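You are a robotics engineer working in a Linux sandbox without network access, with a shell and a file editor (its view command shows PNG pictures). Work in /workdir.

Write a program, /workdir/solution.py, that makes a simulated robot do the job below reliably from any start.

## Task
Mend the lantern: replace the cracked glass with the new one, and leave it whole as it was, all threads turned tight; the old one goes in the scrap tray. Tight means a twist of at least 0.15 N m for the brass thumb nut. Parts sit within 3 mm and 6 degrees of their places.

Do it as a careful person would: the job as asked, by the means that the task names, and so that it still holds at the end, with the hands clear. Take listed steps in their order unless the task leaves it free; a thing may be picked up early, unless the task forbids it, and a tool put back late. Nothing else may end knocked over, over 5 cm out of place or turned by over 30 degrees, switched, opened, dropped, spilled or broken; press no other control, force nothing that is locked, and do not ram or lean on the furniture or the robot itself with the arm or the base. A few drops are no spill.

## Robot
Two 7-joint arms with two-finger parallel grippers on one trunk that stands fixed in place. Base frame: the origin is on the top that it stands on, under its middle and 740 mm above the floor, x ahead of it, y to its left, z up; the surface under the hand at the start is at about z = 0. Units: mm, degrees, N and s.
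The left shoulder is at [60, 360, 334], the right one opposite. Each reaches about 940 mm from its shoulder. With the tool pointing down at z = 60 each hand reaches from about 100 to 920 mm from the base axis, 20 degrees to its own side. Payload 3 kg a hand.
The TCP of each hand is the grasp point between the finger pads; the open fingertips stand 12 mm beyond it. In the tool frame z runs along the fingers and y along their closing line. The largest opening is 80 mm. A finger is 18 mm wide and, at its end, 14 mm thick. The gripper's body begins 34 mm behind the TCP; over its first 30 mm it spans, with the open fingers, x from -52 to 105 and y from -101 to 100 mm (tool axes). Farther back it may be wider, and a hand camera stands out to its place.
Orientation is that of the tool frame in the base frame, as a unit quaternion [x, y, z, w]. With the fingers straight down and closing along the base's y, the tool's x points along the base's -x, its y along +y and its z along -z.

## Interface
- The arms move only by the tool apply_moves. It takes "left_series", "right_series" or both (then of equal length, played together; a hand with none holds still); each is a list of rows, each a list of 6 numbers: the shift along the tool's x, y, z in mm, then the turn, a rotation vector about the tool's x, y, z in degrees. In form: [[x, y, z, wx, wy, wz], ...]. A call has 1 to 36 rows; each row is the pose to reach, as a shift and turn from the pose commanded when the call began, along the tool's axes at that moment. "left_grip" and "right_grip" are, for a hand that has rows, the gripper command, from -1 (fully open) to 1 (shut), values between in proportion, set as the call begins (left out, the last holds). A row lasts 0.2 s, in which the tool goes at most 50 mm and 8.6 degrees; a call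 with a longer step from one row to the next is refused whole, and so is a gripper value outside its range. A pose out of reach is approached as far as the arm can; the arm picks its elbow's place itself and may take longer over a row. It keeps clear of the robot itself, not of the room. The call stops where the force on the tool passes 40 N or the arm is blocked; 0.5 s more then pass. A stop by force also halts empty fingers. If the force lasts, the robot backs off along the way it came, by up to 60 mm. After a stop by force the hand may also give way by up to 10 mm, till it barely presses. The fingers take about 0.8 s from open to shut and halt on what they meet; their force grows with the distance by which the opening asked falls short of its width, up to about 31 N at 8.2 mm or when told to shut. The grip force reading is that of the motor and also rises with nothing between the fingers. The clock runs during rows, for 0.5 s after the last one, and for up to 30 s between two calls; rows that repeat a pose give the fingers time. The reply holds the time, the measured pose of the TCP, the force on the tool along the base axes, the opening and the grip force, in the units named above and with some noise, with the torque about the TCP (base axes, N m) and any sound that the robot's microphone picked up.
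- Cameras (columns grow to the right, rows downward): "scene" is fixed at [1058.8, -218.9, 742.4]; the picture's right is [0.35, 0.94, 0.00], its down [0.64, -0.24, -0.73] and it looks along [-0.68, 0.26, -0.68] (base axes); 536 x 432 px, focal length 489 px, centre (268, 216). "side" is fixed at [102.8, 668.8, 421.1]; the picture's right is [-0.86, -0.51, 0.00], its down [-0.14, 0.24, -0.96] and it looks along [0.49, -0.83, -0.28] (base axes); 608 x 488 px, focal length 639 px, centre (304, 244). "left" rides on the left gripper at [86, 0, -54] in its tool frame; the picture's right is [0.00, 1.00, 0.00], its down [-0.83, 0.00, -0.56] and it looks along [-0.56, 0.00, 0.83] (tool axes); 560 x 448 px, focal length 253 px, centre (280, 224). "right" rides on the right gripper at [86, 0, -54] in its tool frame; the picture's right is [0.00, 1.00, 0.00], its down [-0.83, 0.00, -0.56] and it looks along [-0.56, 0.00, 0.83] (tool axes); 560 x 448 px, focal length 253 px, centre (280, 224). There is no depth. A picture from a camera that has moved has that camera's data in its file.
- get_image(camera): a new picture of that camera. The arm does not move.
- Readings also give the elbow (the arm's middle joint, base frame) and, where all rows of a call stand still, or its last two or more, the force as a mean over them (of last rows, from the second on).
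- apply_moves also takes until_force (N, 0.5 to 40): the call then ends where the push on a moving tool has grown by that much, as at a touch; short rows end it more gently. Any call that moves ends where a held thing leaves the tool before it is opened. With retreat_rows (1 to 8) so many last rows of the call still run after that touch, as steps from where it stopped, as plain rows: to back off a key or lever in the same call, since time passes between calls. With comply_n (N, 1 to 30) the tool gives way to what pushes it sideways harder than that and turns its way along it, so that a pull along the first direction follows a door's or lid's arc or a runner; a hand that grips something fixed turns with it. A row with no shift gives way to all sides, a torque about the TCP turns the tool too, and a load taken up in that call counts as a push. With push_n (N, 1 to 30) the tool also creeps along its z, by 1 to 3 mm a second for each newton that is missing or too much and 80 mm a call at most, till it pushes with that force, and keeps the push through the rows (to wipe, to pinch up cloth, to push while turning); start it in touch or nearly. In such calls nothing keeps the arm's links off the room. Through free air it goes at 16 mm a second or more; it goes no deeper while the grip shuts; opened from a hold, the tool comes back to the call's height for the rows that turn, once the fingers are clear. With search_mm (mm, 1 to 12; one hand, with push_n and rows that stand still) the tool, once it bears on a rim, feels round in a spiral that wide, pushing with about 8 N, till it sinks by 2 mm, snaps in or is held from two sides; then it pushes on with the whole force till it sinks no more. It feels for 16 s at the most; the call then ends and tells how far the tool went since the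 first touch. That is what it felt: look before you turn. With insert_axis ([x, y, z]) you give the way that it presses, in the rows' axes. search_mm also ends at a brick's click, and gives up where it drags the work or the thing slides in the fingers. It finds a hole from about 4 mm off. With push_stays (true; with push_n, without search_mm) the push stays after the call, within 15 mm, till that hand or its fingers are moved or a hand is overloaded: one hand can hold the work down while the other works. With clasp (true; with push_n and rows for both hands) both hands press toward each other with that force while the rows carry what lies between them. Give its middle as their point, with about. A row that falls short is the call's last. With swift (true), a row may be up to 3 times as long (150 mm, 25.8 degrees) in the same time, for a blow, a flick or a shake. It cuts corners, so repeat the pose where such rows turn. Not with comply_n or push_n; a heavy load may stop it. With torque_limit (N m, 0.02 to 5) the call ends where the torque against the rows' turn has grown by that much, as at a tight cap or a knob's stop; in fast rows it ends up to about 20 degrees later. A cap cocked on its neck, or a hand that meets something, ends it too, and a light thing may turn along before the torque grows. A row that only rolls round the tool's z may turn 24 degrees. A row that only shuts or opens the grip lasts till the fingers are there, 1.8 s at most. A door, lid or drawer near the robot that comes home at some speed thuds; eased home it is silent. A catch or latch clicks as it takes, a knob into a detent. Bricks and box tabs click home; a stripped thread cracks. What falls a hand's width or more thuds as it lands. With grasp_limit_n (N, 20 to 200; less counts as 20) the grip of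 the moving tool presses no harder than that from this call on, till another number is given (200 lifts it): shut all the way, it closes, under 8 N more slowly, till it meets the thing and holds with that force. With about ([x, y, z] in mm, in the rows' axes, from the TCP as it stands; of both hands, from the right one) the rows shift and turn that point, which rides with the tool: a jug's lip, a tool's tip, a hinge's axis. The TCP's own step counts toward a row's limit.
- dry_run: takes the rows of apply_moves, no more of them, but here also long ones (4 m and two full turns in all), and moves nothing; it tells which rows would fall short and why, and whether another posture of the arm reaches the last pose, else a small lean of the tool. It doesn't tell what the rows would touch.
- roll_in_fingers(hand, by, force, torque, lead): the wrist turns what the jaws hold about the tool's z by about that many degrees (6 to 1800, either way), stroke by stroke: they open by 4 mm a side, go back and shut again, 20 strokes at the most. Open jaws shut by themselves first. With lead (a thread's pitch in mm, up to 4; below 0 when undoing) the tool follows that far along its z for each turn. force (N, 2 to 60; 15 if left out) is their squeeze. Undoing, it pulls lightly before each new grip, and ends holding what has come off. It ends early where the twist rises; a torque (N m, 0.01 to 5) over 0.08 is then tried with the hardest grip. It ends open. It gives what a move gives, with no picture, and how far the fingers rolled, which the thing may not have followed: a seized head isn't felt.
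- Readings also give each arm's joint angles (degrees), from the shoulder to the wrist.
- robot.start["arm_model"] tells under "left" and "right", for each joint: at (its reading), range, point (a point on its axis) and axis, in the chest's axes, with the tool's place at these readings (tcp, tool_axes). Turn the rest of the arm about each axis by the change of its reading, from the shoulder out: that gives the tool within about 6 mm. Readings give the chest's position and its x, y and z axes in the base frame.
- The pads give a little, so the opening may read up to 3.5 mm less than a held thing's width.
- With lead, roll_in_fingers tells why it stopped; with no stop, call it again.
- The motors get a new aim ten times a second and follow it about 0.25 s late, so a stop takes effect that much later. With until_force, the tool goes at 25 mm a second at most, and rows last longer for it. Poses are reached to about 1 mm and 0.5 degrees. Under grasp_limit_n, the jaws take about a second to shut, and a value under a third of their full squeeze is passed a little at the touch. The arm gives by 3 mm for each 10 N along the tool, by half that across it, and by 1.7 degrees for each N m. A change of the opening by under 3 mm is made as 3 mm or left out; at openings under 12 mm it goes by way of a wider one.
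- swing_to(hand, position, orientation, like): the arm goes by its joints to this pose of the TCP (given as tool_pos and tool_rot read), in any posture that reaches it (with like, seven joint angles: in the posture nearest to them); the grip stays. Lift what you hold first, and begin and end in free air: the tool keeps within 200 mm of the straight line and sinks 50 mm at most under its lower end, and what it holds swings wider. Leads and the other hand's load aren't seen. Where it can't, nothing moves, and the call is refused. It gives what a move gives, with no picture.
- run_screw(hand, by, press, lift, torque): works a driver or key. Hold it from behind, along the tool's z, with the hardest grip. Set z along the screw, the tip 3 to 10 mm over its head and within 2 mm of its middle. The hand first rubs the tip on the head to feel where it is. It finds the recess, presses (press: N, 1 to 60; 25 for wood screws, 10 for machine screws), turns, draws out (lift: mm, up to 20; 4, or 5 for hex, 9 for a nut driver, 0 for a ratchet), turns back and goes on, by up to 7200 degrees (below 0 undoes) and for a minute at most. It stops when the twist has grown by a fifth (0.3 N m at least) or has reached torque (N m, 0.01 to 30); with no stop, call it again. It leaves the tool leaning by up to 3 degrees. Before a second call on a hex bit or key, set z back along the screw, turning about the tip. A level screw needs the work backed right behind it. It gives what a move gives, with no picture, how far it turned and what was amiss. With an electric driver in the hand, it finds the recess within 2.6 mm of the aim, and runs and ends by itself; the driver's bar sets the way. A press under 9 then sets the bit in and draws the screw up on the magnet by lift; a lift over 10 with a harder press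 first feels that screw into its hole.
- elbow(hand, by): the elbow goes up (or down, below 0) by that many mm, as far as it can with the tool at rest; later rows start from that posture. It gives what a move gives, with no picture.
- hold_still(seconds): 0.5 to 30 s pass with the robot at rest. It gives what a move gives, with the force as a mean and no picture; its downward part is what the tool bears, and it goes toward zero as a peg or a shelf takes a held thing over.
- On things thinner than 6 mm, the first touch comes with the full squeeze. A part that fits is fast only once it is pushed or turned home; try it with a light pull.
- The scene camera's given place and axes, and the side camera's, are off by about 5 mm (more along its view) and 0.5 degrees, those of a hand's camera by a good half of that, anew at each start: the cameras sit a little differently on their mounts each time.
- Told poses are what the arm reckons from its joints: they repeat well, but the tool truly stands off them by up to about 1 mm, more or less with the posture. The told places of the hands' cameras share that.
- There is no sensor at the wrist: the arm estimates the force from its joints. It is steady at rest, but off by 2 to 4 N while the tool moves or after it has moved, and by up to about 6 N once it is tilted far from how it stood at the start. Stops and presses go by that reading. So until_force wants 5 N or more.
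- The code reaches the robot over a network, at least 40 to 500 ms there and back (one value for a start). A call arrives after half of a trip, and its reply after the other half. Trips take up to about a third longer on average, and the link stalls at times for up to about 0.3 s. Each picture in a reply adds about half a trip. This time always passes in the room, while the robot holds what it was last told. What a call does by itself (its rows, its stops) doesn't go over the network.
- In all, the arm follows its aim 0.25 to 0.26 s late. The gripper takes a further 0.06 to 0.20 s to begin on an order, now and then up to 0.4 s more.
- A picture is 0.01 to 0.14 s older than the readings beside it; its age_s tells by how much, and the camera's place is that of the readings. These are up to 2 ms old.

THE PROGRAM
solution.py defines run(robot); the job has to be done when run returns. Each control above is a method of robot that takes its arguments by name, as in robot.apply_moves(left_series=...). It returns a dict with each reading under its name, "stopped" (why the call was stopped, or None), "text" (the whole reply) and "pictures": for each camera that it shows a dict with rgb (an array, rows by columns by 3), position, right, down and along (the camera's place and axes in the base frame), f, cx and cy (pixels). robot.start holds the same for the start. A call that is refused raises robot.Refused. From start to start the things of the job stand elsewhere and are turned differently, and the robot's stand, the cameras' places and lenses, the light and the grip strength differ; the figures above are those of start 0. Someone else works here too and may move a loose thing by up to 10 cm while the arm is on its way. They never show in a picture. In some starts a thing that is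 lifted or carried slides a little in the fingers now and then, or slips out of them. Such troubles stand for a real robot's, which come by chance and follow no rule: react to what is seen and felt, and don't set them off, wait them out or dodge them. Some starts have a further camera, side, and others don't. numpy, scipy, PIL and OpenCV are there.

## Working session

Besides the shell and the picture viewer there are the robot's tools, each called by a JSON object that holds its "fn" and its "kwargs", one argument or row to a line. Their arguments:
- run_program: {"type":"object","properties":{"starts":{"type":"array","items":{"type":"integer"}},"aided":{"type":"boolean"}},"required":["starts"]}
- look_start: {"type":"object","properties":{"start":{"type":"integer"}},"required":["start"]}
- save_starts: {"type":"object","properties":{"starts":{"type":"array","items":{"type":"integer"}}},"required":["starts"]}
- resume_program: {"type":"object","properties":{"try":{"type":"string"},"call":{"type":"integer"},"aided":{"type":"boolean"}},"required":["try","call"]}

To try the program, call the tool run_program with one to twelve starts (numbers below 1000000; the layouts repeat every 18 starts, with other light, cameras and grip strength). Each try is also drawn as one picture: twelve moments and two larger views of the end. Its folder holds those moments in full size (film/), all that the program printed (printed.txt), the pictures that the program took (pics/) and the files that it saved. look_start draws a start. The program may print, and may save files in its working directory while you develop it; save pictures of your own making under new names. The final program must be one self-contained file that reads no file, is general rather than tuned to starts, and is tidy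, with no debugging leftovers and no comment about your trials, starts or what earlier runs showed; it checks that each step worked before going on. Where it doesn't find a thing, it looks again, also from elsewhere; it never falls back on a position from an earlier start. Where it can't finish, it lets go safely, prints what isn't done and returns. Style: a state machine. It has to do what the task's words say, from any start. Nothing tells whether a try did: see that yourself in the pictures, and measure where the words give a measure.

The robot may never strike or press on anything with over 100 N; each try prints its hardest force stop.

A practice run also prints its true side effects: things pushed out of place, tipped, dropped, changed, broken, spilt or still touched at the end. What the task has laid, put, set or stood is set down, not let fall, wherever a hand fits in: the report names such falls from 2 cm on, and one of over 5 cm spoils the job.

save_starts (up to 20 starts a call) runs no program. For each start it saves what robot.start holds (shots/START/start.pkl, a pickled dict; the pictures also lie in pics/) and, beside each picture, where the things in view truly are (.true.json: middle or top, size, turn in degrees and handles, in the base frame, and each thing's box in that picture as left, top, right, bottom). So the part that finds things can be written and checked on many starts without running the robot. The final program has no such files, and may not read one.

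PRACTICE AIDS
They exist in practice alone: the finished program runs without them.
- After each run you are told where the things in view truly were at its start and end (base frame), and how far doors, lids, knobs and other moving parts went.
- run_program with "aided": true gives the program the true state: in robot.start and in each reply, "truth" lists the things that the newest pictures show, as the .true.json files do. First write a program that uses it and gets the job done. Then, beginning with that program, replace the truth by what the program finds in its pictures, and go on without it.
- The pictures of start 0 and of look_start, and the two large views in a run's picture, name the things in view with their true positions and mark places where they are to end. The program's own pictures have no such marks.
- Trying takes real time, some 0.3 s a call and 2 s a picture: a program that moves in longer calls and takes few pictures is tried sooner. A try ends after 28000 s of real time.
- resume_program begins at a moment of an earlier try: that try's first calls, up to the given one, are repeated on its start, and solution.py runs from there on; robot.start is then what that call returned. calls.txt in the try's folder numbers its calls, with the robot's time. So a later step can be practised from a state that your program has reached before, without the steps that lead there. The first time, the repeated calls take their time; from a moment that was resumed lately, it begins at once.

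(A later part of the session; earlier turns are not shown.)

```bash
cd /workdir; cat dev/p5_job.py
```

```text
# ---------------------------------------------------------------------------------- the job

class State(Enum):
    """The states of the job; each value names the method that does the state's work."""
    SURVEY = "survey"
    LOOK_AGAIN = "look_again"
    SEARCH = "search"
    UNSCREW = "unscrew"
    PICK_UP = "pick_up"
    PUT_ASIDE = "put_aside"
    SCRAP = "scrap"
    SEAT_GLASS = "seat_glass"
    SEAT_ROOF = "seat_roof"
    SET_NUT = "set_nut"
    TIGHTEN = "tighten"
    MAKE_ROOM = "make_room"
    PUT_BACK = "put_back"
    INSPECT = "inspect"
    DONE = "done"


class Job(Workplace):
    """The state machine.  Each state checks its own work; the next follows from where the parts are.

    setbacks tells how often in a row the present step has failed: each new try goes a little differently.
    While the lantern stands slid aside, home is its own place, and room_for the nut that is to be fetched.
    """
    MAX_TROUBLES, MAX_VISITS = {State.SEARCH: 4, State.INSPECT: 3}, 20
    HAND_ROOM = 170.0  # from the lantern's middle
    STROKE, STROKE_OPENING, LAST_TURN = 35, 32.0, 13.0
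    UNDOING_TWIST, SEATING_TWIST = 0.4, 0.25  # N m
    TIGHT_ONCE, TIGHT_TWICE = 0.26, 0.17  # N m: a single reading of the twist must leave room for the joints' friction
    STROKE_HEIGHT = 151.5  # any lower, and the back of the hand rubs on the chimney's ring
    LEANS = ((0, 0), (-12, 0), (-22, 0), (20, 0), (35, 0), (-32, 0),  # of the hand, and how far off the part's middle it grips
             (0, 4.5), (-12, 4.5), (-22, 4.5), (12, -4.5), (24, -4.5), (38, -4.5))
    TO_FLIP = ((-24, 0),)  # from this lean, the hand can turn a nut far enough to stand it on its side
    ON_ITS_SIDE = ((180, 0), (0, 20), (180, -20), (0, 36), (180, 10), (0, 0))  # the hand's yaw from the nut's axis, and its lean

    def __init__(self, robot):
        super().__init__(robot)
        self.surveyed = self.in_doubt = self.inspected = False
        self.troubles, self.visits, self.setbacks = Counter(), Counter(), 0
        self.first_yaw = self.home = self.room_for = None

    def next_state(self):
        """The state that is due, and the part that it works on."""
        if not self.surveyed:
            return State.SURVEY, None
        due = self.part_due()
        for arm in self.arms:
            part = arm.load
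            if part and (self.in_doubt or self.room_for):
                return State.PUT_ASIDE, part
            if part is self.old and arm.serves(self.tray.place) and part.held.tilt > 150:
                return State.SCRAP, part
            if part and part is due and self.goes_in(part) and arm is self.main and not part.askew:
                return {self.new: State.SEAT_GLASS, self.roof: State.SEAT_ROOF}.get(part, State.SET_NUT), part
            if part:
                return State.PUT_ASIDE, part
        if self.in_doubt:
            return State.LOOK_AGAIN, None
        for nut in filter(self.hemmed_in, self.nuts):
            return State.MAKE_ROOM, nut
        if self.room_for:
            return self.next_while_aside(self.room_for)
        for where, state in ((Where.LOST, State.SEARCH), (Where.ASTRAY, State.PICK_UP)):
            for part in self.parts:
                if part.where is where and not self.can_wait(part):
                    return state, part
        if due is None and self.out_of_place():
            return State.PUT_BACK, None
        if due is None:
            return (State.DONE if self.inspected else State.INSPECT), None
        if due in self.nuts and due.where is Where.LANTERN:
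            return (State.TIGHTEN if self.goes_in(due) else State.UNSCREW), due
        return State.PICK_UP, due

    def next_while_aside(self, nut):
        """The lantern stands aside only till the nut has been fetched, or has been tried for in vain."""
        if nut.where is Where.LOST and not self.troubles[State.SEARCH, nut]:
            return State.SEARCH, nut
        if self.lies_by(nut, self.home) and self.troubles[State.PICK_UP, nut] < 4:
            return State.PICK_UP, nut
        return State.PUT_BACK, None

    def goes_in(self, part):
        """Whether a part's way is into the lantern, and not out of it."""
        return part is self.new or (part is not self.old and self.new.where is Where.LANTERN)

    def can_wait(self, part):
        """Whether a nut has not been found or got at, and taking away the roof or a glass may yet uncover it."""
        if part not in self.nuts or self.goes_in(self.roof):
            return False
        taken_out = sum(other.where is not Where.LANTERN for other in (self.roof, self.old))
        if part.where is Where.LOST:
            return self.troubles[State.SEARCH, part] > taken_out
        return part.pose.place[2] < COLLAR_TOP / 2 and self.troubles[State.PICK_UP, part] // 2 > taken_out

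    def lies_by(self, nut, place):
        """Whether a nut lies on the table so near a place that the lantern there may be in the hand's way."""
        return (nut.where in (Where.TABLE, Where.ASTRAY) and nut.middle(nut.pose)[2] < FOOT_H
                and length(nut.middle(nut.pose) - place) < self.HAND_ROOM)

    def hemmed_in(self, nut):
        """Whether the hand has not got at a nut, and sliding the lantern aside may help."""
        return (self.troubles[State.PICK_UP, nut] >= 2 and self.visits[State.MAKE_ROOM, nut] < 3
                and self.roof.where is Where.LANTERN and self.lies_by(nut, self.lantern.place))

    def out_of_place(self):
        """Whether the lantern has been slid aside, or has turned far along with the nuts."""
        slid = self.home is not None and length(self.lantern.place - self.home) > 15.0
        return slid or abs(wrap(self.lantern.yaw - self.first_yaw)) > 15.0

    def parts_left(self):
        """The parts that are not yet where they belong."""
        return ([self.old] * (self.old.where is not Where.TRAY)
                + [part for part in (self.new, self.roof) if part.where is not Where.LANTERN]
                + [nut for nut in self.nuts if not nut.tight])

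    def part_due(self):
        in_the_way = [part for part in self.nuts + [self.roof] if part.where is Where.LANTERN and not self.goes_in(part)]
        return next(iter(in_the_way + self.parts_left()), None)

    def run(self):
        step = self.next_state()
        while step[0] is not State.DONE:
            self.setbacks = self.troubles[step]
            if self.setbacks >= self.MAX_TROUBLES.get(step[0], 8) or self.visits[step] >= self.MAX_VISITS:
                return self.give_up()
            self.visits[step] += 1
            try:
                getattr(self, step[0].value)(step[1])
                self.troubles[step] = 0
            except Trouble as trouble:
                print(f"{step[0].name}: {trouble}")
                self.troubles[step] += 1
                self.in_doubt = self.in_doubt or isinstance(trouble, OutOfSight)
                self.recover()
            step = self.next_state()
        print("The lantern is mended, and the cracked glass is in the tray.")

    def holder(self, part):
        return next(arm for arm in self.arms if arm.load is part)

    # ------------------------------------------------------------------ looking the job over

    def survey(self, _):
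        """Finds the lantern, the tray, the new glass and the free table; each new try looks from elsewhere."""
        fixed = [self.view(name) for name in self.fixed]
        pose, score = find_lantern(fixed + [self.view(arm.side) for arm in self.arms])
        centre = pose.place if score > 0.35 else WORK_CENTRE
        self.main = self.arms_for(centre)[0]
        arm, other = self.main, self.other(self.main)
        other.aside = 50 * other.outward
        self.park(other, other.parkings(centre)[-1])
        views = self.overview(arm, centre + 30 * self.setbacks * heading(130.0 * self.setbacks))
        pose, score = find_lantern(views) if views else (None, 0.0)
        if score < 0.35:
            raise Trouble("the lantern is not in sight")
        for one_camera in [views] + [[view] for view in fixed]:
            learn_wood(one_camera, pose.place)
        self.lantern = Pose.upright(pose.place, find_rod_line(views, pose.place))
        self.table = TableMap(views + fixed, pose.place, [arm.shoulder, other.shoulder])
        leaflet, score = find_leaflet(views + fixed, pose, self.table)
        self.leaflet = leaflet if score > 0.2 else None
        self.lantern = self.calibrate(arm, self.lantern_shape(), self.lantern, STANDING_TURNED, 240.0, views)
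        if not self.lantern:
            raise Trouble("the lantern could not be measured")
        if not self.find_tray(views + fixed, pose.place, 450.0):
            raise Trouble("the tray is not in sight")
        self.new.pose = self.find_standing(self.new, views, pose.place, 450.0)
        self.new.where = Where.TABLE if self.new.pose else Where.LOST
        self.look_for_room(arm)
        self.surveyed, self.first_yaw = True, self.lantern.yaw

    def look_for_room(self, arm):
        """While little bare table is known, looks at the stretch in the arm's range of which least has been seen."""
        for _ in range(2):
            if len(self.free_spots(self.roof, [arm], self.blocks())) < 12:
                places = [arm.out_at(450.0, direction, 0.0) for direction in np.arange(-60.0, 61.0, 15.0)]
                patches = [grid(place, 120.0, 20.0) for place in places]
                unseen = [np.sum((self.table.edge_distance(patch) > 0) & ~self.table.bare(patch)
                                 & (lift_needed(level_discs(patch, 0.0), self.blocks(), 0.0) < 0)) for patch in patches]
                self.table.add(self.overview(arm, places[int(np.argmax(unseen))]))

    def look_again(self, _):
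        """Looks for the lantern and the tray from higher up, and from another side each time."""
        visit = self.visits[State.LOOK_AGAIN, None]
        views = self.overview(self.main, self.lantern.place + 50 * (visit > 1) * heading(130.0 * visit))
        if not views or not self.refit_lantern(views, 250.0):
            raise Trouble("the lantern is not in sight")
        if self.old.where is not Where.TRAY and not self.find_tray(views + [self.view("scene")], self.tray.place, 250.0):
            raise Trouble("the tray is not in sight")
        self.in_doubt = False

    def search(self, part):
        """Looks for a part in its seat and where it was last, and then farther round."""
        last = part.pose.place if part.pose else self.lantern.place
        if length((last - self.lantern(part.seat))[:2]) < 40 and part.pose:
            pose = self.examine(self.main, part, self.seat_of(part))
            if pose:
                return self.note(part, pose)
        ruled_out = []
        round_about = last + 260 * heading(np.arange(0.0, 360.0, 72.0) + 25 * self.setbacks)
        for place in [last] + list(round_about[self.table.edge_distance(round_about) > 0]):
            for guess, _ in self.guesses(part, self.overview(self.arms_for(place)[0], place), place, 280.0, False, ruled_out):
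                pose = self.examine(self.arms_for(guess.place)[0], part, guess)
                if pose:
                    return self.note(part, pose)
                ruled_out.append(part.middle(guess))
        raise Trouble(f"the {part.name} is not in sight")

    # ------------------------------------------------------------------ picking up

    def between_rods(self, arm):
        """Yaws at which the fingers go down beside the glass and clear of the rods."""
        yaws = [self.lantern.yaw + end + swing for swing in (22, -22, 10, -10, 0) for end in (0, 180)]
        return sorted(yaws, key=lambda yaw: abs(arm.roll(Pose.downward(self.lantern.place, yaw)) + 45) > 140)

    def grasps(self, arm, part):
        """Poses of the hand in which it can take a part, in groups: the best group first."""
        pose = self.pose_of(part)
        axis, place = pose.axes[:, 2], pose(part.grip * UP)
        if part in self.nuts:
            return self.nut_grasps(arm, part, pose)
        if part.where is Where.LANTERN and part is not self.roof:
            return [[Pose.downward(place, yaw) for yaw in self.between_rods(arm)]]
        groups = []
        if 8 < pose.tilt < 100:
            ends = [pose] + [part.flipped(pose)] * (pose.tilt > 70 and part is not self.roof)
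            groups += [[Pose.downward(end(part.grip * UP), bearing(end.axes[:, 2]) + 90 - 90 * side, side * portion * end.tilt)
                        for end in ends for side in (1, -1)] for portion in (0.5, 0.3, 0.7, 0.15, 0.9)]
        elif part is self.roof and pose.tilt < 100:
            across_holes = [Pose.downward(place, pose.yaw + side) for side in (90, -90)]
            groups += [sorted(across_holes, key=lambda hand: abs(arm.roll(hand) + 45))]
        if pose.tilt < 25 and part.where is not Where.LANTERN:
            groups += self.leaning(Pose.tipped(place, axis), self.yaws_at(arm, place), self.LEANS)
        if pose.tilt > 50 and part is self.roof:
            slope = unit(UP - axis[2] * axis)
            rim = [part.middle(pose) + (ROOF_R - 12) * unit(slope + aside * np.cross(axis, slope)) for aside in (0.0, -0.4, 0.4)]
            groups += [[Pose(at, np.c_[np.cross(slope, side * axis), side * axis, -slope]) for at in rim for side in (1, -1)]]
        return groups

    def nut_grasps(self, arm, nut, pose):
        """A flat nut can be taken from any side; a tilted one across its level diameter, or else by its faces or edges."""
        frame = Pose(nut.middle(pose) + (nut.grip - NUT_H / 2) * UP)
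        if not 20 < pose.tilt < 160:
            return self.leaning(frame, self.yaws_at(arm, frame.place), self.TO_FLIP * (pose.tilt > 90) + self.LEANS)
        toward = bearing(pose.axes[:, 2])
        groups = [[Pose.downward(frame.place, toward + end, lean)] for end, lean in self.ON_ITS_SIDE]
        for swing in (0, 12, 90, 76, 26, 60, 43) if 65 < pose.tilt < 115 else range(0, 91, 15):
            yaws = toward + np.unique(np.array([swing, 180 - swing, 180 + swing, -swing]) % 360)
            groups += self.leaning(frame, yaws, self.LEANS)
        return groups

    @staticmethod
    def leaning(frame, yaws, leans):
        """For each lean, the poses at some yaws of a hand that points down a frame's z."""
        return [[frame * Pose.downward(np.zeros(3), yaw, lean) * Pose((off, 0, 0)) for yaw in yaws] for lean, off in leans]

    def go_for(self, arm, part):
        """Takes the open hand before a part; gives the pose at which it will grip, in the part's frame.

        After a trouble, other grasps come first.
        """
        blocks = self.blocks([part, "lantern"] if part.where is Where.LANTERN else [part])
        for opening, slim in ((part.opening, False), (part.width + 11, False), (part.width + 11, True)):
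            choices = []
            for group in self.grasps(arm, part):
                tips = [lowered(pose, fingers(opening)) for pose in group]
                lifts = [np.clip(max(lift_needed(tip, blocks, 4.0), 2.5 - tip[:, 2].min()), 0, 5) for tip in tips]
< truncated lines 274-470 >
...0).shifted(-place)
            poses = [Pose.upright(place, yaw) * facing for yaw in self.yaws_at(arm, place)]
            upright = [Pose.downward(place + part.grip * UP, pose.yaw) for pose in poses]
            if all(sum(clear(hand, pose) for pose in upright) > 2 for hand in arms):
                choices += [[pose.raised(25.0), pose, pose.backed(80)] for pose in poses if clear(arm, pose, slim)][:9:4]
            if len(choices) > 20:
                break
        self.set_down(arm, at_height((self.go(arm, choices)[1] * part.held).place, 0), Where.TABLE)

    def scrap(self, part):
        arm = self.holder(part)
        for _ in range(3):
            place = at_height(self.tray.place, TRAY_FLOOR)
            poses = [self.holding_at(arm, place, yaw) for yaw in self.yaws_at(arm, place)]
            self.go(arm, self.clear_choices(arm, poses, arm.WIDE, TRAY_H + 15, self.blocks()))
            if not self.find_tray([self.view(arm.side)], place, 130.0):
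                raise OutOfSight("the tray is not where it was")
            if length(self.tray.place[:2] - place[:2]) < 15:
                return self.set_down(arm, at_height(self.tray.place, TRAY_FLOOR), Where.TRAY)
        raise Trouble("the tray does not stay put")

    # ------------------------------------------------------------------ fitting parts into the lantern

    def check_load(self, arm, view):
        self.measure_load(arm, view)
        if arm.load.askew:
            raise Trouble(f"the {arm.load.name} has slid in the fingers")

    def seat(self, arm, yaw, over, tolerance):
        """Lowers the load onto its seat from a height over it; where it catches on a rim, feels for the way in."""
        part = arm.load
        place = self.lantern(part.seat)
        arm.settle(self.holding_at(arm, place + over * UP, yaw))
        if self.lower(arm, place[2]) > tolerance:
            arm.play([arm.aim] * 2, push_n=6.0, search_mm=3.5)
        self.measure_load(arm, self.view(arm.side))
        carried = arm.pose * part.held
        if abs(self.underside(arm) - place[2]) > tolerance or length(carried.place - place) > 5.0 or carried.tilt > 5.0:
            part.askew = True
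            arm.feel(place[2] + over - self.underside(arm), 4.0, 12.0)
            raise Trouble(f"the {part.name} does not go into its place")
        self.let_go(arm, Where.LANTERN)

    def seat_glass(self, part):
        arm, over = self.main, CANDLE_TOP + 18 - FOOT_H
        poses = [self.holding_at(arm, self.lantern(part.seat), yaw) for yaw in self.between_rods(arm)]
        yaw = self.go(arm, [[pose.raised(over), pose.raised(-spare)] for spare in (10, 0) for pose in poses])[0].yaw
        view = self.view(arm.side)
        self.check_load(arm, view)
        if self.measure_lantern(view) > 6.0:
            raise Trouble("the lantern has moved")
        self.seat(arm, yaw, over, 3.0)

    def seat_roof(self, part):
        arm, over = self.main, ROD_TOP + 8 - COLLAR_TOP
        poses = [self.seat_of(part).turned(end * UP) * part.held.inverse() for end in (0, 180)]
        pose = self.go(arm, [[pose.raised(over + 15), pose] for pose in poses])[0]
        end = 180.0 * (abs(wrap((pose * part.held).yaw - self.lantern.yaw)) > 90)
        collar = ROD_OFFSET * abs(heading(pose.yaw) @ heading(self.lantern.yaw))
        if self.try_go(arm, [[pose.shifted((ahead - collar) * heading(pose.yaw) + 10 * UP)] for ahead in (84, 72)]):
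            if self.measure_lantern(self.view(arm.side)) > 6.0:
                raise Trouble("the lantern has moved")
            self.go(arm, [[pose]])
        self.check_load(arm, self.view(arm.side))
        self.seat(arm, (self.seat_of(part).turned(end * UP) * part.held.inverse()).yaw, over, 2.5)

    # ------------------------------------------------------------------ the nuts

    def over_rod(self, nut, yaw, rise=0.0):
        return Pose.downward(at_height(self.lantern(nut.seat), self.STROKE_HEIGHT + rise), yaw)

    def go_over_rod(self, nut, opening=None):
        """Takes the hand high over a nut's rod, and gives the least and greatest yaw that it can roll to lower down.

        The camera stays on the outside: so the hand's body passes beside the chimney's ring.  The hand comes and
        goes at the least yaw.  After a trouble, it asks for room to spare.
        """
        arm, middle = self.main, float(bearing(self.lantern.place - self.lantern(nut.seat)))
        yaws = [yaw for yaw in middle + np.arange(-self.STROKE, self.STROKE + 1, 5) if arm.spans(self.over_rod(nut, yaw))]
        ranges = [(low, high) for low in yaws[::2] for high in yaws[::-2] if high - low >= 25]
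        ranges.sort(key=lambda ends: ends[0] - ends[1])
        choices, spare = [], 4.0 * (self.setbacks % 3)
        for low, high in ranges:
            sweep = np.linspace(low - spare, high + spare, 5)
            stops = [(low, 60.0), (low, 44.0)] + [(yaw, 28.0) for yaw in sweep] + [(yaw, 0.0) for yaw in sweep[::-1]]
            choices.append([self.over_rod(nut, *stop) for stop in stops])
        return ranges[choices.index(self.go(arm, choices, opening))]

    def roll_and_view(self, yaw):
        arm = self.main
        arm.play(arm.rolled(yaw) + arm.rolled(yaw)[-1:])
        return self.view(arm.side)

    def centre_on(self, nut, yaw):
        """Measures a nut on its rod while the open hand rolls to a yaw."""
        first = self.view(self.main.side)
        if abs(self.turn_about(nut, first)) > 8.0:
            raise Trouble("the lantern has turned")
        result = fit([first, self.roll_and_view(yaw)], NUT, self.pose_of(nut), UPRIGHT, 6.0)
        if not result.good:
            raise Trouble("the nut is not on its rod")
        nut.seat[2] = np.clip(result.pose.place[2], NUT_SEAT, THREAD_TOP)
        shift = at_height(result.pose.place - self.lantern(nut.seat), 0)
        self.lantern = self.lantern.shifted(shift)
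        if length(shift) > 5.0:
            raise Trouble("the lantern has moved")

    def reach_round(self, nut, tighten):
        """Brings the open fingers down round a nut; gives the yaws at which strokes begin and end."""
        arm = self.main
        low, high = self.go_over_rod(nut, self.STROKE_OPENING + 6)
        if self.measure_lantern(self.view(arm.side)) > 5.0:
            low, high = self.go_over_rod(nut)
        begin, end = (high, low) if tighten else (low, high)
        arm.settle(self.over_rod(nut, low, 25.0))
        self.centre_on(nut, high)
        arm.settle(self.over_rod(nut, begin, 14.0))
        if arm.feel(-14.0, 3.0, 7.0):
            raise Trouble("the hand met something on its way down to the nut")
        return begin, end

    def pinch(self, nut, poses=()):
        """Shuts the fingers on a nut, and goes on through the poses."""
        arm = self.main
        arm.play([arm.aim] + list(poses), 0.0)
        if not nut.fits(arm.opening):
            raise Trouble("the fingers missed the nut")

    def roll_back(self, begin):
        arm = self.main
        arm.play([arm.aim] + arm.rolled(begin), self.STROKE_OPENING)

    def regrip(self, nut, begin):
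        """Opens, rolls back, and centres the hand on the nut again."""
        arm = self.main
        arm.grip(self.STROKE_OPENING)
        self.centre_on(nut, begin)
        arm.settle(self.over_rod(nut, begin))

    def comes_off(self):
        """Pulls lightly at the nut in the fingers: they rise only with a nut that is free."""
        arm, start = self.main, self.main.aim
        height = arm.pose.place[2]
        arm.move(start.raised(2.5))
        if arm.pose.place[2] - height > 1.4:
            return True
        arm.move(start)
        return False

    def loosen(self, nut, begin, end):
        """The first strokes, made slowly: quick ones would take the whole lantern along.  A hard spot gets a short push."""
        arm, undone = self.main, 0.0
        for _ in range(8):
            self.pinch(nut)
            if arm.play(arm.rolled(end, 3.5), torque_limit=self.UNDOING_TWIST):
                arm.play(arm.rolled(arm.aim.yaw + min(wrap(end - arm.aim.yaw), 14.0), 3.5))
            else:
                undone += end - begin
            along = self.turn_about(nut, self.view(arm.side))
            if along > 6.0:
                arm.play(arm.rolled(arm.aim.yaw - along, 3.5))
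                self.turn_about(nut, self.view(arm.side))
                raise Trouble("the lantern turns along with the nut")
            self.roll_back(begin)
            if undone > 60.0:
                return
        raise Trouble("the nut does not loosen")

    def unscrew(self, nut):
        arm = self.main
        begin, end = self.reach_round(nut, tighten=False)
        if nut.seat[2] > THREAD_TOP - 2.0:  # one that has fallen back on may bind, till it has been turned in a little
            self.roll_back(end)
            self.pinch(nut, arm.rolled(begin, 8.0))
        self.loosen(nut, begin, end)
        for _ in range(16):
            self.pinch(nut, arm.rolled(end))
            for _ in range(int(270 / abs(end - begin))):
                self.roll_back(begin)
                self.pinch(nut, arm.rolled(end))
            grip = arm.pose
            if nut.seat[2] > THREAD_TOP - 2.0 and self.comes_off():
                return self.take(arm, nut, self.seat_of(nut).shifted(arm.pose.place - grip.place))
            self.regrip(nut, begin)
        raise Trouble("the nut does not come off")

    def set_nut(self, nut):
        arm = self.main
        nut.seat[2] = THREAD_TOP
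        low, high = self.go_over_rod(nut)
        if self.measure_lantern(self.view(arm.side)) > 5.0:
            low, high = self.go_over_rod(nut)
        arm.settle(self.holding_at(arm, at_height(self.lantern(nut.seat), ROD_TOP + 20), low))
        views = [self.roll_and_view(high), self.roll_and_view(low)]
        self.check_load(arm, views[1])
        tip = fit(views, ROD_TIP, Pose.upright(at_height(self.lantern(nut.seat), 0)), STANDING, 4.0)
        if not tip.good:
            raise Trouble("the rod's tip is not to be seen")
        self.lantern = self.lantern.shifted(at_height(tip.pose.place - self.lantern(nut.seat), 0))
        self.seat(arm, low, ROD_TOP + 3 - THREAD_TOP, 2.0)

    def screw_in(self, nut, end):
        """One stroke inward.  Where the twist rises, gives the nut a last turn, lets go, and tells the twist it bore.

        The hand backs off a little after a stop, which eases the nut: so the last turn is made without a limit.
        """
        arm = self.main
        self.pinch(nut)
        if not arm.play(arm.rolled(end, 8.0), torque_limit=self.SEATING_TWIST):
            return None
        if wrap(arm.aim.yaw - end) < self.LAST_TURN:
            return 0.0
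        arm.play(arm.rolled(arm.aim.yaw - self.LAST_TURN, 2.5))
        twist = arm.reading("wrist_torque")[2]
        arm.grip(self.STROKE_OPENING)
        return twist - arm.reading("wrist_torque")[2]

    def tighten(self, nut):
        arm = self.main
        begin, end = self.reach_round(nut, tighten=True)
        twists = [0.0]
        for _ in range(int(1500 / abs(end - begin))):
            twist = self.screw_in(nut, end)
            for _ in range(int(270 / abs(end - begin)) if nut.seat[2] > NUT_SEAT + 1.5 else 0):
                if twist is None:
                    self.roll_back(begin)
                    twist = self.screw_in(nut, end)
            twists.append(twist or 0.0)
            firm = twists[-1] >= self.TIGHT_ONCE or min(twists[-2:]) >= self.TIGHT_TWICE
            if not firm or nut.seat[2] >= NUT_SEAT + 1.0:
                self.regrip(nut, begin)
            if firm and nut.seat[2] < NUT_SEAT + 1.0:
                nut.seat[2], nut.tight = NUT_SEAT, True
                print(f"A nut is tight: it bore {twists[-1]:.2f} N m.")
                self.turn_about(nut, self.view(arm.side))
                for yaw, rise in ((arm.aim.yaw, 25.0), (end, 25.0), (end, 60.0)):
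                    arm.move(self.over_rod(nut, yaw, rise), 12.0)
                return
        raise Trouble("the nut does not get tight")

    # ------------------------------------------------------------------ ending

    def inspect(self, _):
        """Takes the hand up and away, and sees that the lantern is whole."""
        views = self.overview(self.main, self.lantern.place)
        if not views or not self.refit_lantern(views, 130.0):
            raise Trouble("the lantern does not look whole")
        self.inspected = True

    def ways_out(self, arm):
        """Poses to which a hand can withdraw: straight up or back, or else aslant toward more room, coming upright."""
        goal = (arm.aim.raised if arm.load else arm.aim.backed)(float(np.clip(self.lift_for(arm, arm.aim), 10.0, 150.0)))
        aslant = [pose.shifted(by * heading(direction)) for by in (40, 80) for direction in range(0, 360, 45)
                  for pose in (Pose.downward(goal.place, goal.yaw), goal)]
        aslant = sorted(filter(arm.spans, aslant), key=lambda pose: self.lift_for(arm, pose))
        cornered = self.setbacks > 1 and aslant and self.lift_for(arm, aslant[0]) < 0
        return aslant[:1] * bool(cornered) + [goal] + aslant + [arm.aim.raised(10.0)]

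    def recover(self):
        """Takes stock after a trouble, and lifts the hands out of it."""
        for part in self.parts:
            if part.where is Where.ASTRAY:
                part.lose(part.middle(part.pose))
        for arm in self.arms:
            if arm.parked:
                continue
            try:
                arm.aim = arm.pose
                if not arm.load and arm.opening < 70:
                    arm.grip(arm.opening + 10)
                for goal in self.ways_out(arm):
                    way = line(arm.aim, goal, 30.0)
                    if arm.reaches(way) == len(way):
                        arm.feel_to(goal, 5.0, 15.0)
                        break
            except Trouble as trouble:
                print(f"RECOVER: {trouble}")

    def give_up(self):
        """Sets down what the hands hold, on a free spot or else where they are, and tells what is not done."""
        for arm in self.arms:
            try:
                if arm.load:
                    self.put_aside(arm.load)
            except Trouble:
                self.recover()
            try:
                if arm.load:
                    self.lower(arm, 0.0)
                    self.let_go(arm, Where.ASTRAY)
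                if not arm.parked:
                    arm.feel(100.0, 5.0, 15.0)
            except Trouble as trouble:
                print(f"GIVE UP: {trouble}")
        left = [f"the {part.name} is not {'tight' if part in self.nuts else 'in its place'}" for part in self.parts_left()]
        left += ["the lantern is not back in its place"] * bool(self.surveyed and self.out_of_place())
        print("Not done: " + ("; ".join(left) or "the last look at the lantern") + ".")


def run(robot):
    Job(robot).run()
```

```bash
cd /workdir; sed -n 270,475p dev/p5_job.py
```

```text
            choices = []
            for group in self.grasps(arm, part):
                tips = [lowered(pose, fingers(opening)) for pose in group]
                lifts = [np.clip(max(lift_needed(tip, blocks, 4.0), 2.5 - tip[:, 2].min()), 0, 5) for tip in tips]
                poses = [pose.raised(lift) for pose, lift in zip(group, lifts) if off_table(pose.raised(lift), opening)]
                choices += self.clear_choices(arm, poses, opening, 75.0, blocks, slim)[:8]
                if len(choices) > 8:
                    break
            if len(choices) > 2 * (opening == part.opening):
                break
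        first = 3 * self.setbacks % max(len(choices), 1)
        return self.pose_of(part).inverse() * self.go(arm, choices[first:] + choices[:first], opening)[1]

    def close_on(self, arm, part):
        """Goes to a part, sees that it is still there, and shuts the fingers on it."""
        standing = part.where is not Where.ASTRAY
        for _ in range(3):
            grasp = self.go_for(arm, part)
            if not standing or self.measure(arm, part) < 6.0:
                break
        else:
            raise Trouble(f"the {part.name} does not stay put")
        pose = self.pose_of(part) * grasp
        arm.settle(pose.backed(length(arm.aim.place - pose.place)))
        if arm.feel_to(pose, 5.0, 7.0):
            arm.move(pose.backed(75.0), 10.0)
            raise Trouble(f"the hand met something on its way to the {part.name}")
        if standing and self.measure(arm, part) > 4.0:
            raise Trouble(f"the {part.name} has moved")
        arm.settle(self.pose_of(part) * grasp)
        arm.grip(0.0)

    def pick_up(self, part):
        goal = self.tray if part is self.old else self.lantern
        arms = self.arms_for(self.pose_of(part).place, goal.place)
        change = self.setbacks % 3 == 2 and arms[1].serves(self.pose_of(part).place)
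        arm = self.main if part.where is Where.LANTERN else arms[int(change)]
        if not arm.camera.calibrated and part.where is Where.TABLE:
            self.calibrate(arm, part.shape, part.pose, (2, 2, 0, 0, 0, 0), part.height + 110)
        self.close_on(arm, part)
        self.take(arm, part, self.pose_of(part))

    def out_from_under(self, arm, part):
        """The nearest pose back along the fingers at which nothing hangs over the hand."""
        poses, blocks = [arm.aim.backed(by) for by in range(0, 200, 10)], self.blocks([part])
        return next((pose for pose in poses if lift_needed(arm.discs(pose, arm.opening), blocks, 0.0) < 0), arm.aim)

    def take(self, arm, part, pose):
        """Lifts a part that lies between the shut fingers at a pose, till it is clear of what is round it."""
        tool, was = arm.pose, part.where
        facing = tool.axes[:, 1] @ pose.axes[:, 2]
        by_faces = abs(facing) > 0.8 if part is self.roof else abs(facing) > 0.2 and arm.opening < NUT_H + 4
        part.span = part.body.height if by_faces else part.width
        if not part.fits(arm.opening):
            raise Trouble(f"the fingers missed the {part.name}")
        if part in self.nuts and by_faces:
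            pose = Pose.tipped(part.middle(pose), np.sign(facing) * tool.axes[:, 1]).backed(NUT_H / 2)
        elif part is not self.roof:
            axis = pose.axes[:, 2] * (1 if part in self.nuts else -np.sign(pose.axes[:, 2] @ tool.axes[:, 2]))
            across = tool.axes[:, 1] - (tool.axes[:, 1] @ axis) * axis
            pose = Pose(part.middle(pose), np.c_[np.cross(unit(across), axis), unit(across), axis]).backed(part.height / 2)
        out = self.out_from_under(arm, part) if was is not Where.LANTERN else arm.aim
        part.held, part.where, part.askew, arm.load = tool.inverse() * pose, Where.HAND, was is Where.ASTRAY, part
        rise = max(lift_needed(lowered(out * part.held, part.discs), self.blocks(), 0.0) + 11.0, 16.0)
        if arm.play(line(arm.aim, out, 5.0) + line(out, out.raised(rise), 5.0), until_force=12.0):
            arm.feel_to(tool, 3.0, 6.0)
            self.let_go(arm, was)
            raise Trouble(f"the {part.name} sticks")
        self.measure_load(arm, self.view(arm.side))

    # ------------------------------------------------------------------ sliding the lantern

    def can_slide(self, goal, way):
        """Whether the lantern can slide to a pose, while the hand that holds it goes through some poses."""
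        arm, blocks = self.main, self.blocks(["lantern"])
        places = np.linspace(self.lantern.place, goal.place, 7)[2:]
        return (self.table.edge_distance(places)[-1] > FOOT_R + 15
                and (lift_needed(level_discs(places, FOOT_R), blocks, 1.0) < 0).all()
                and all(arm.spans(pose) and lift_needed(arm.discs(pose, arm.WIDE), blocks, 8.0) < 0 for pose in way[::-4])
                and arm.reaches(way) == len(way))

    def slide_lantern(self, goals):
        """Holds the lantern by its chimney, and slides it to the first of some poses that it can get to.

        Once it is screwed together, the hand bears some of its weight.  If it has tipped a little, it is eased back.
        """
        arm = self.main
        self.close_on(arm, self.roof)
        if not self.roof.fits(arm.opening):
            raise Trouble("the fingers missed the chimney")
        start, ease = arm.aim, 3.5 * all(nut.tight for nut in self.nuts)
        for goal in goals:
            end = goal * self.lantern.inverse() * start
            way = line(start.raised(ease), end.raised(ease), 4.0, 2.0)
            if self.can_slide(goal, way):
                break
        else:
            raise Trouble("the lantern has no free way")
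        if not arm.play([start.raised(ease)] + way + [end] * 2, until_force=20.0):
            arm.move(end.shifted(np.clip(2.2 * (arm.pose.place[2] - end.place[2]), 0, 10) * unit(start.place - end.place)))
        moved = arm.pose * start.inverse() * self.lantern
        self.lantern = Pose.upright(at_height(moved.place, 0), moved.yaw)
        arm.grip(self.roof.opening)
        arm.move(arm.aim.backed(ROOF_H + 20), 12.0)
        self.measure_lantern(self.view(arm.side))
        if length(self.lantern.place - goal.place) > 15.0 or abs(wrap(self.lantern.yaw - goal.yaw)) > 15.0:
            raise Trouble("the lantern does not slide")

    def make_room(self, nut):
        """Slides the lantern away from a nut, by as little as gives the hand its room."""
        here, middle = self.lantern.place, nut.middle(nut.pose)
        self.home, self.room_for = here if self.home is None else self.home, nut
        places = [place for place in grid(here, 120.0, 12.0)
                  if length(place - here) < 125 and length(place - middle) > length(here - middle) + 20]
        places.sort(key=lambda place: length(place - here) / 4 - min(length(place - middle), self.HAND_ROOM + 10))
        self.slide_lantern([Pose.upright(place, self.lantern.yaw) for place in places])
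        self.troubles[State.PICK_UP, nut] = 0
        nut.lose(middle)

    def put_back(self, _):
        """Slides the lantern back to how it stood.  If that does not work now, the rest of the job comes first."""
        if self.setbacks >= 2:
            self.room_for = None
        if self.out_of_place():
            self.slide_lantern([Pose.upright(self.lantern.place if self.home is None else self.home, self.first_yaw)])
        self.home = self.room_for = None

    # ------------------------------------------------------------------ setting down

    def let_go(self, arm, where):
        """Opens the hand and draws it clear of the part."""
        part, arm.load = arm.load, None
        pose, opening = arm.pose * part.held, min(part.opening, part.span + 20)
        part.pose = Pose.upright(at_height(pose.place, TRAY_FLOOR * (where is Where.TRAY)), pose.yaw)
        part.where, part.span = where, part.width
        arm.grip(opening)
        arm.move(arm.aim.backed(part.height - part.grip + 60), 12.0)

    @staticmethod
    def holding_at(arm, place, yaw):
        """The pose of a hand with the given yaw in which its load stands at a place.

        The load is as nearly upright as the hand can hold it without touching the table.
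        """
        part = arm.load
        righting = (180.0 - part.held.tilt) * unit(np.cross(part.held.axes[:, 2], -UP))
        for portion in np.linspace(1, 0, 91):
            pose = Pose.downward(np.zeros(3), yaw).turned(portion * righting)
            carried = pose * part.held
            pose = pose.shifted(place - at_height(carried.place, lowered(carried, part.discs)[:, 2].min()))
            if off_table(pose, part.span + 20):
                break
        return pose

    @staticmethod
    def underside(arm):
        """The height of the load's lowest point."""
        carried = arm.pose * arm.load.held
        sag = max(np.sin(np.radians(carried.tilt)) - 0.026, 0.0)
        return (carried(arm.load.discs[:, :3])[:, 2] - sag * arm.load.discs[:, 3]).min()

    def lower(self, arm, z, slack=5.0):
        """Lowers the load till it bears on something, and gives how far over the height z that is."""
        gap = self.underside(arm) - z
        touched = gap > slack + 4 and arm.feel(slack + 3 - gap, 1.5 if arm.load.askew else 3.0, 7.0)
        if not touched and not arm.feel(z - slack - self.underside(arm), 1.2, 6.0):
            return -slack
        return self.underside(arm) - z

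    def set_down(self, arm, place, where):
        """Stands the load at the place that it hangs over, lets go, and sees that it stands."""
        part = arm.load
        self.measure_load(arm, self.view(arm.side))
        arm.move(self.holding_at(arm, place, arm.aim.yaw).raised(max(self.underside(arm) - place[2], 15.0)))
        if not -7.0 < self.lower(arm, place[2], 7.0) < 4.0:
            self.measure_load(arm, self.view(arm.side))
            if self.lower(arm, place[2], 18.0) <= -18.0:
                raise Trouble(f"there is nothing to stand the {part.name} on")
        tipping = part in self.nuts and (arm.pose * part.held).tilt > 20
        self.let_go(arm, where)
        if tipping:
            part.lose(place)
        else:
            self.measure(arm, part)

    def put_aside(self, part):
        """Stands the load on a free spot: one that the other arm can work at too, if that has to take it on."""
        arm = self.holder(part)
        arms = self.arms if arm is not self.main or (part is self.old and not arm.serves(self.tray.place)) else [arm]
        blocks = self.blocks() + [post(self.tray.place, 55.0, TRAY_FLOOR + GLASS_H)]
        for_roof = self.free_spots(self.roof, arms, blocks)[:1] if self.roof.where is Where.LANTERN else []

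        def clear(hand, pose, slim=False):
            discs = np.concatenate([hand.discs(stop, part.opening, slim=slim) for stop in (pose, pose.backed(80))])
            return hand.spans(pose) and hand.spans(pose.backed(80), 15.0) and lift_needed(discs, blocks, 10 if slim else 20) < 0
        choices = []
        kept_free = [post(spot, ROOF_R + 10, 5.0) for spot in for_roof]
        kept_free += [] if self.home is None else [post(self.home, self.HAND_ROOM - 15, 5.0)]
        spots = self.free_spots(part, arms, blocks + kept_free)
        for slim, place in product((False, True), spots[self.setbacks:]):
            facing = self.holding_at(arm, place, 0.0).shifted(-place)
            poses = [Pose.upright(place, yaw) * facing for yaw in self.yaws_at(arm, place)]
            upright = [Pose.downward(place + part.grip * UP, pose.yaw) for pose in poses]
            if all(sum(clear(hand, pose) for pose in upright) > 2 for hand in arms):
                choices += [[pose.raised(25.0), pose, pose.backed(80)] for pose in poses if clear(arm, pose, slim)][:9:4]
            if len(choices) > 20:
```

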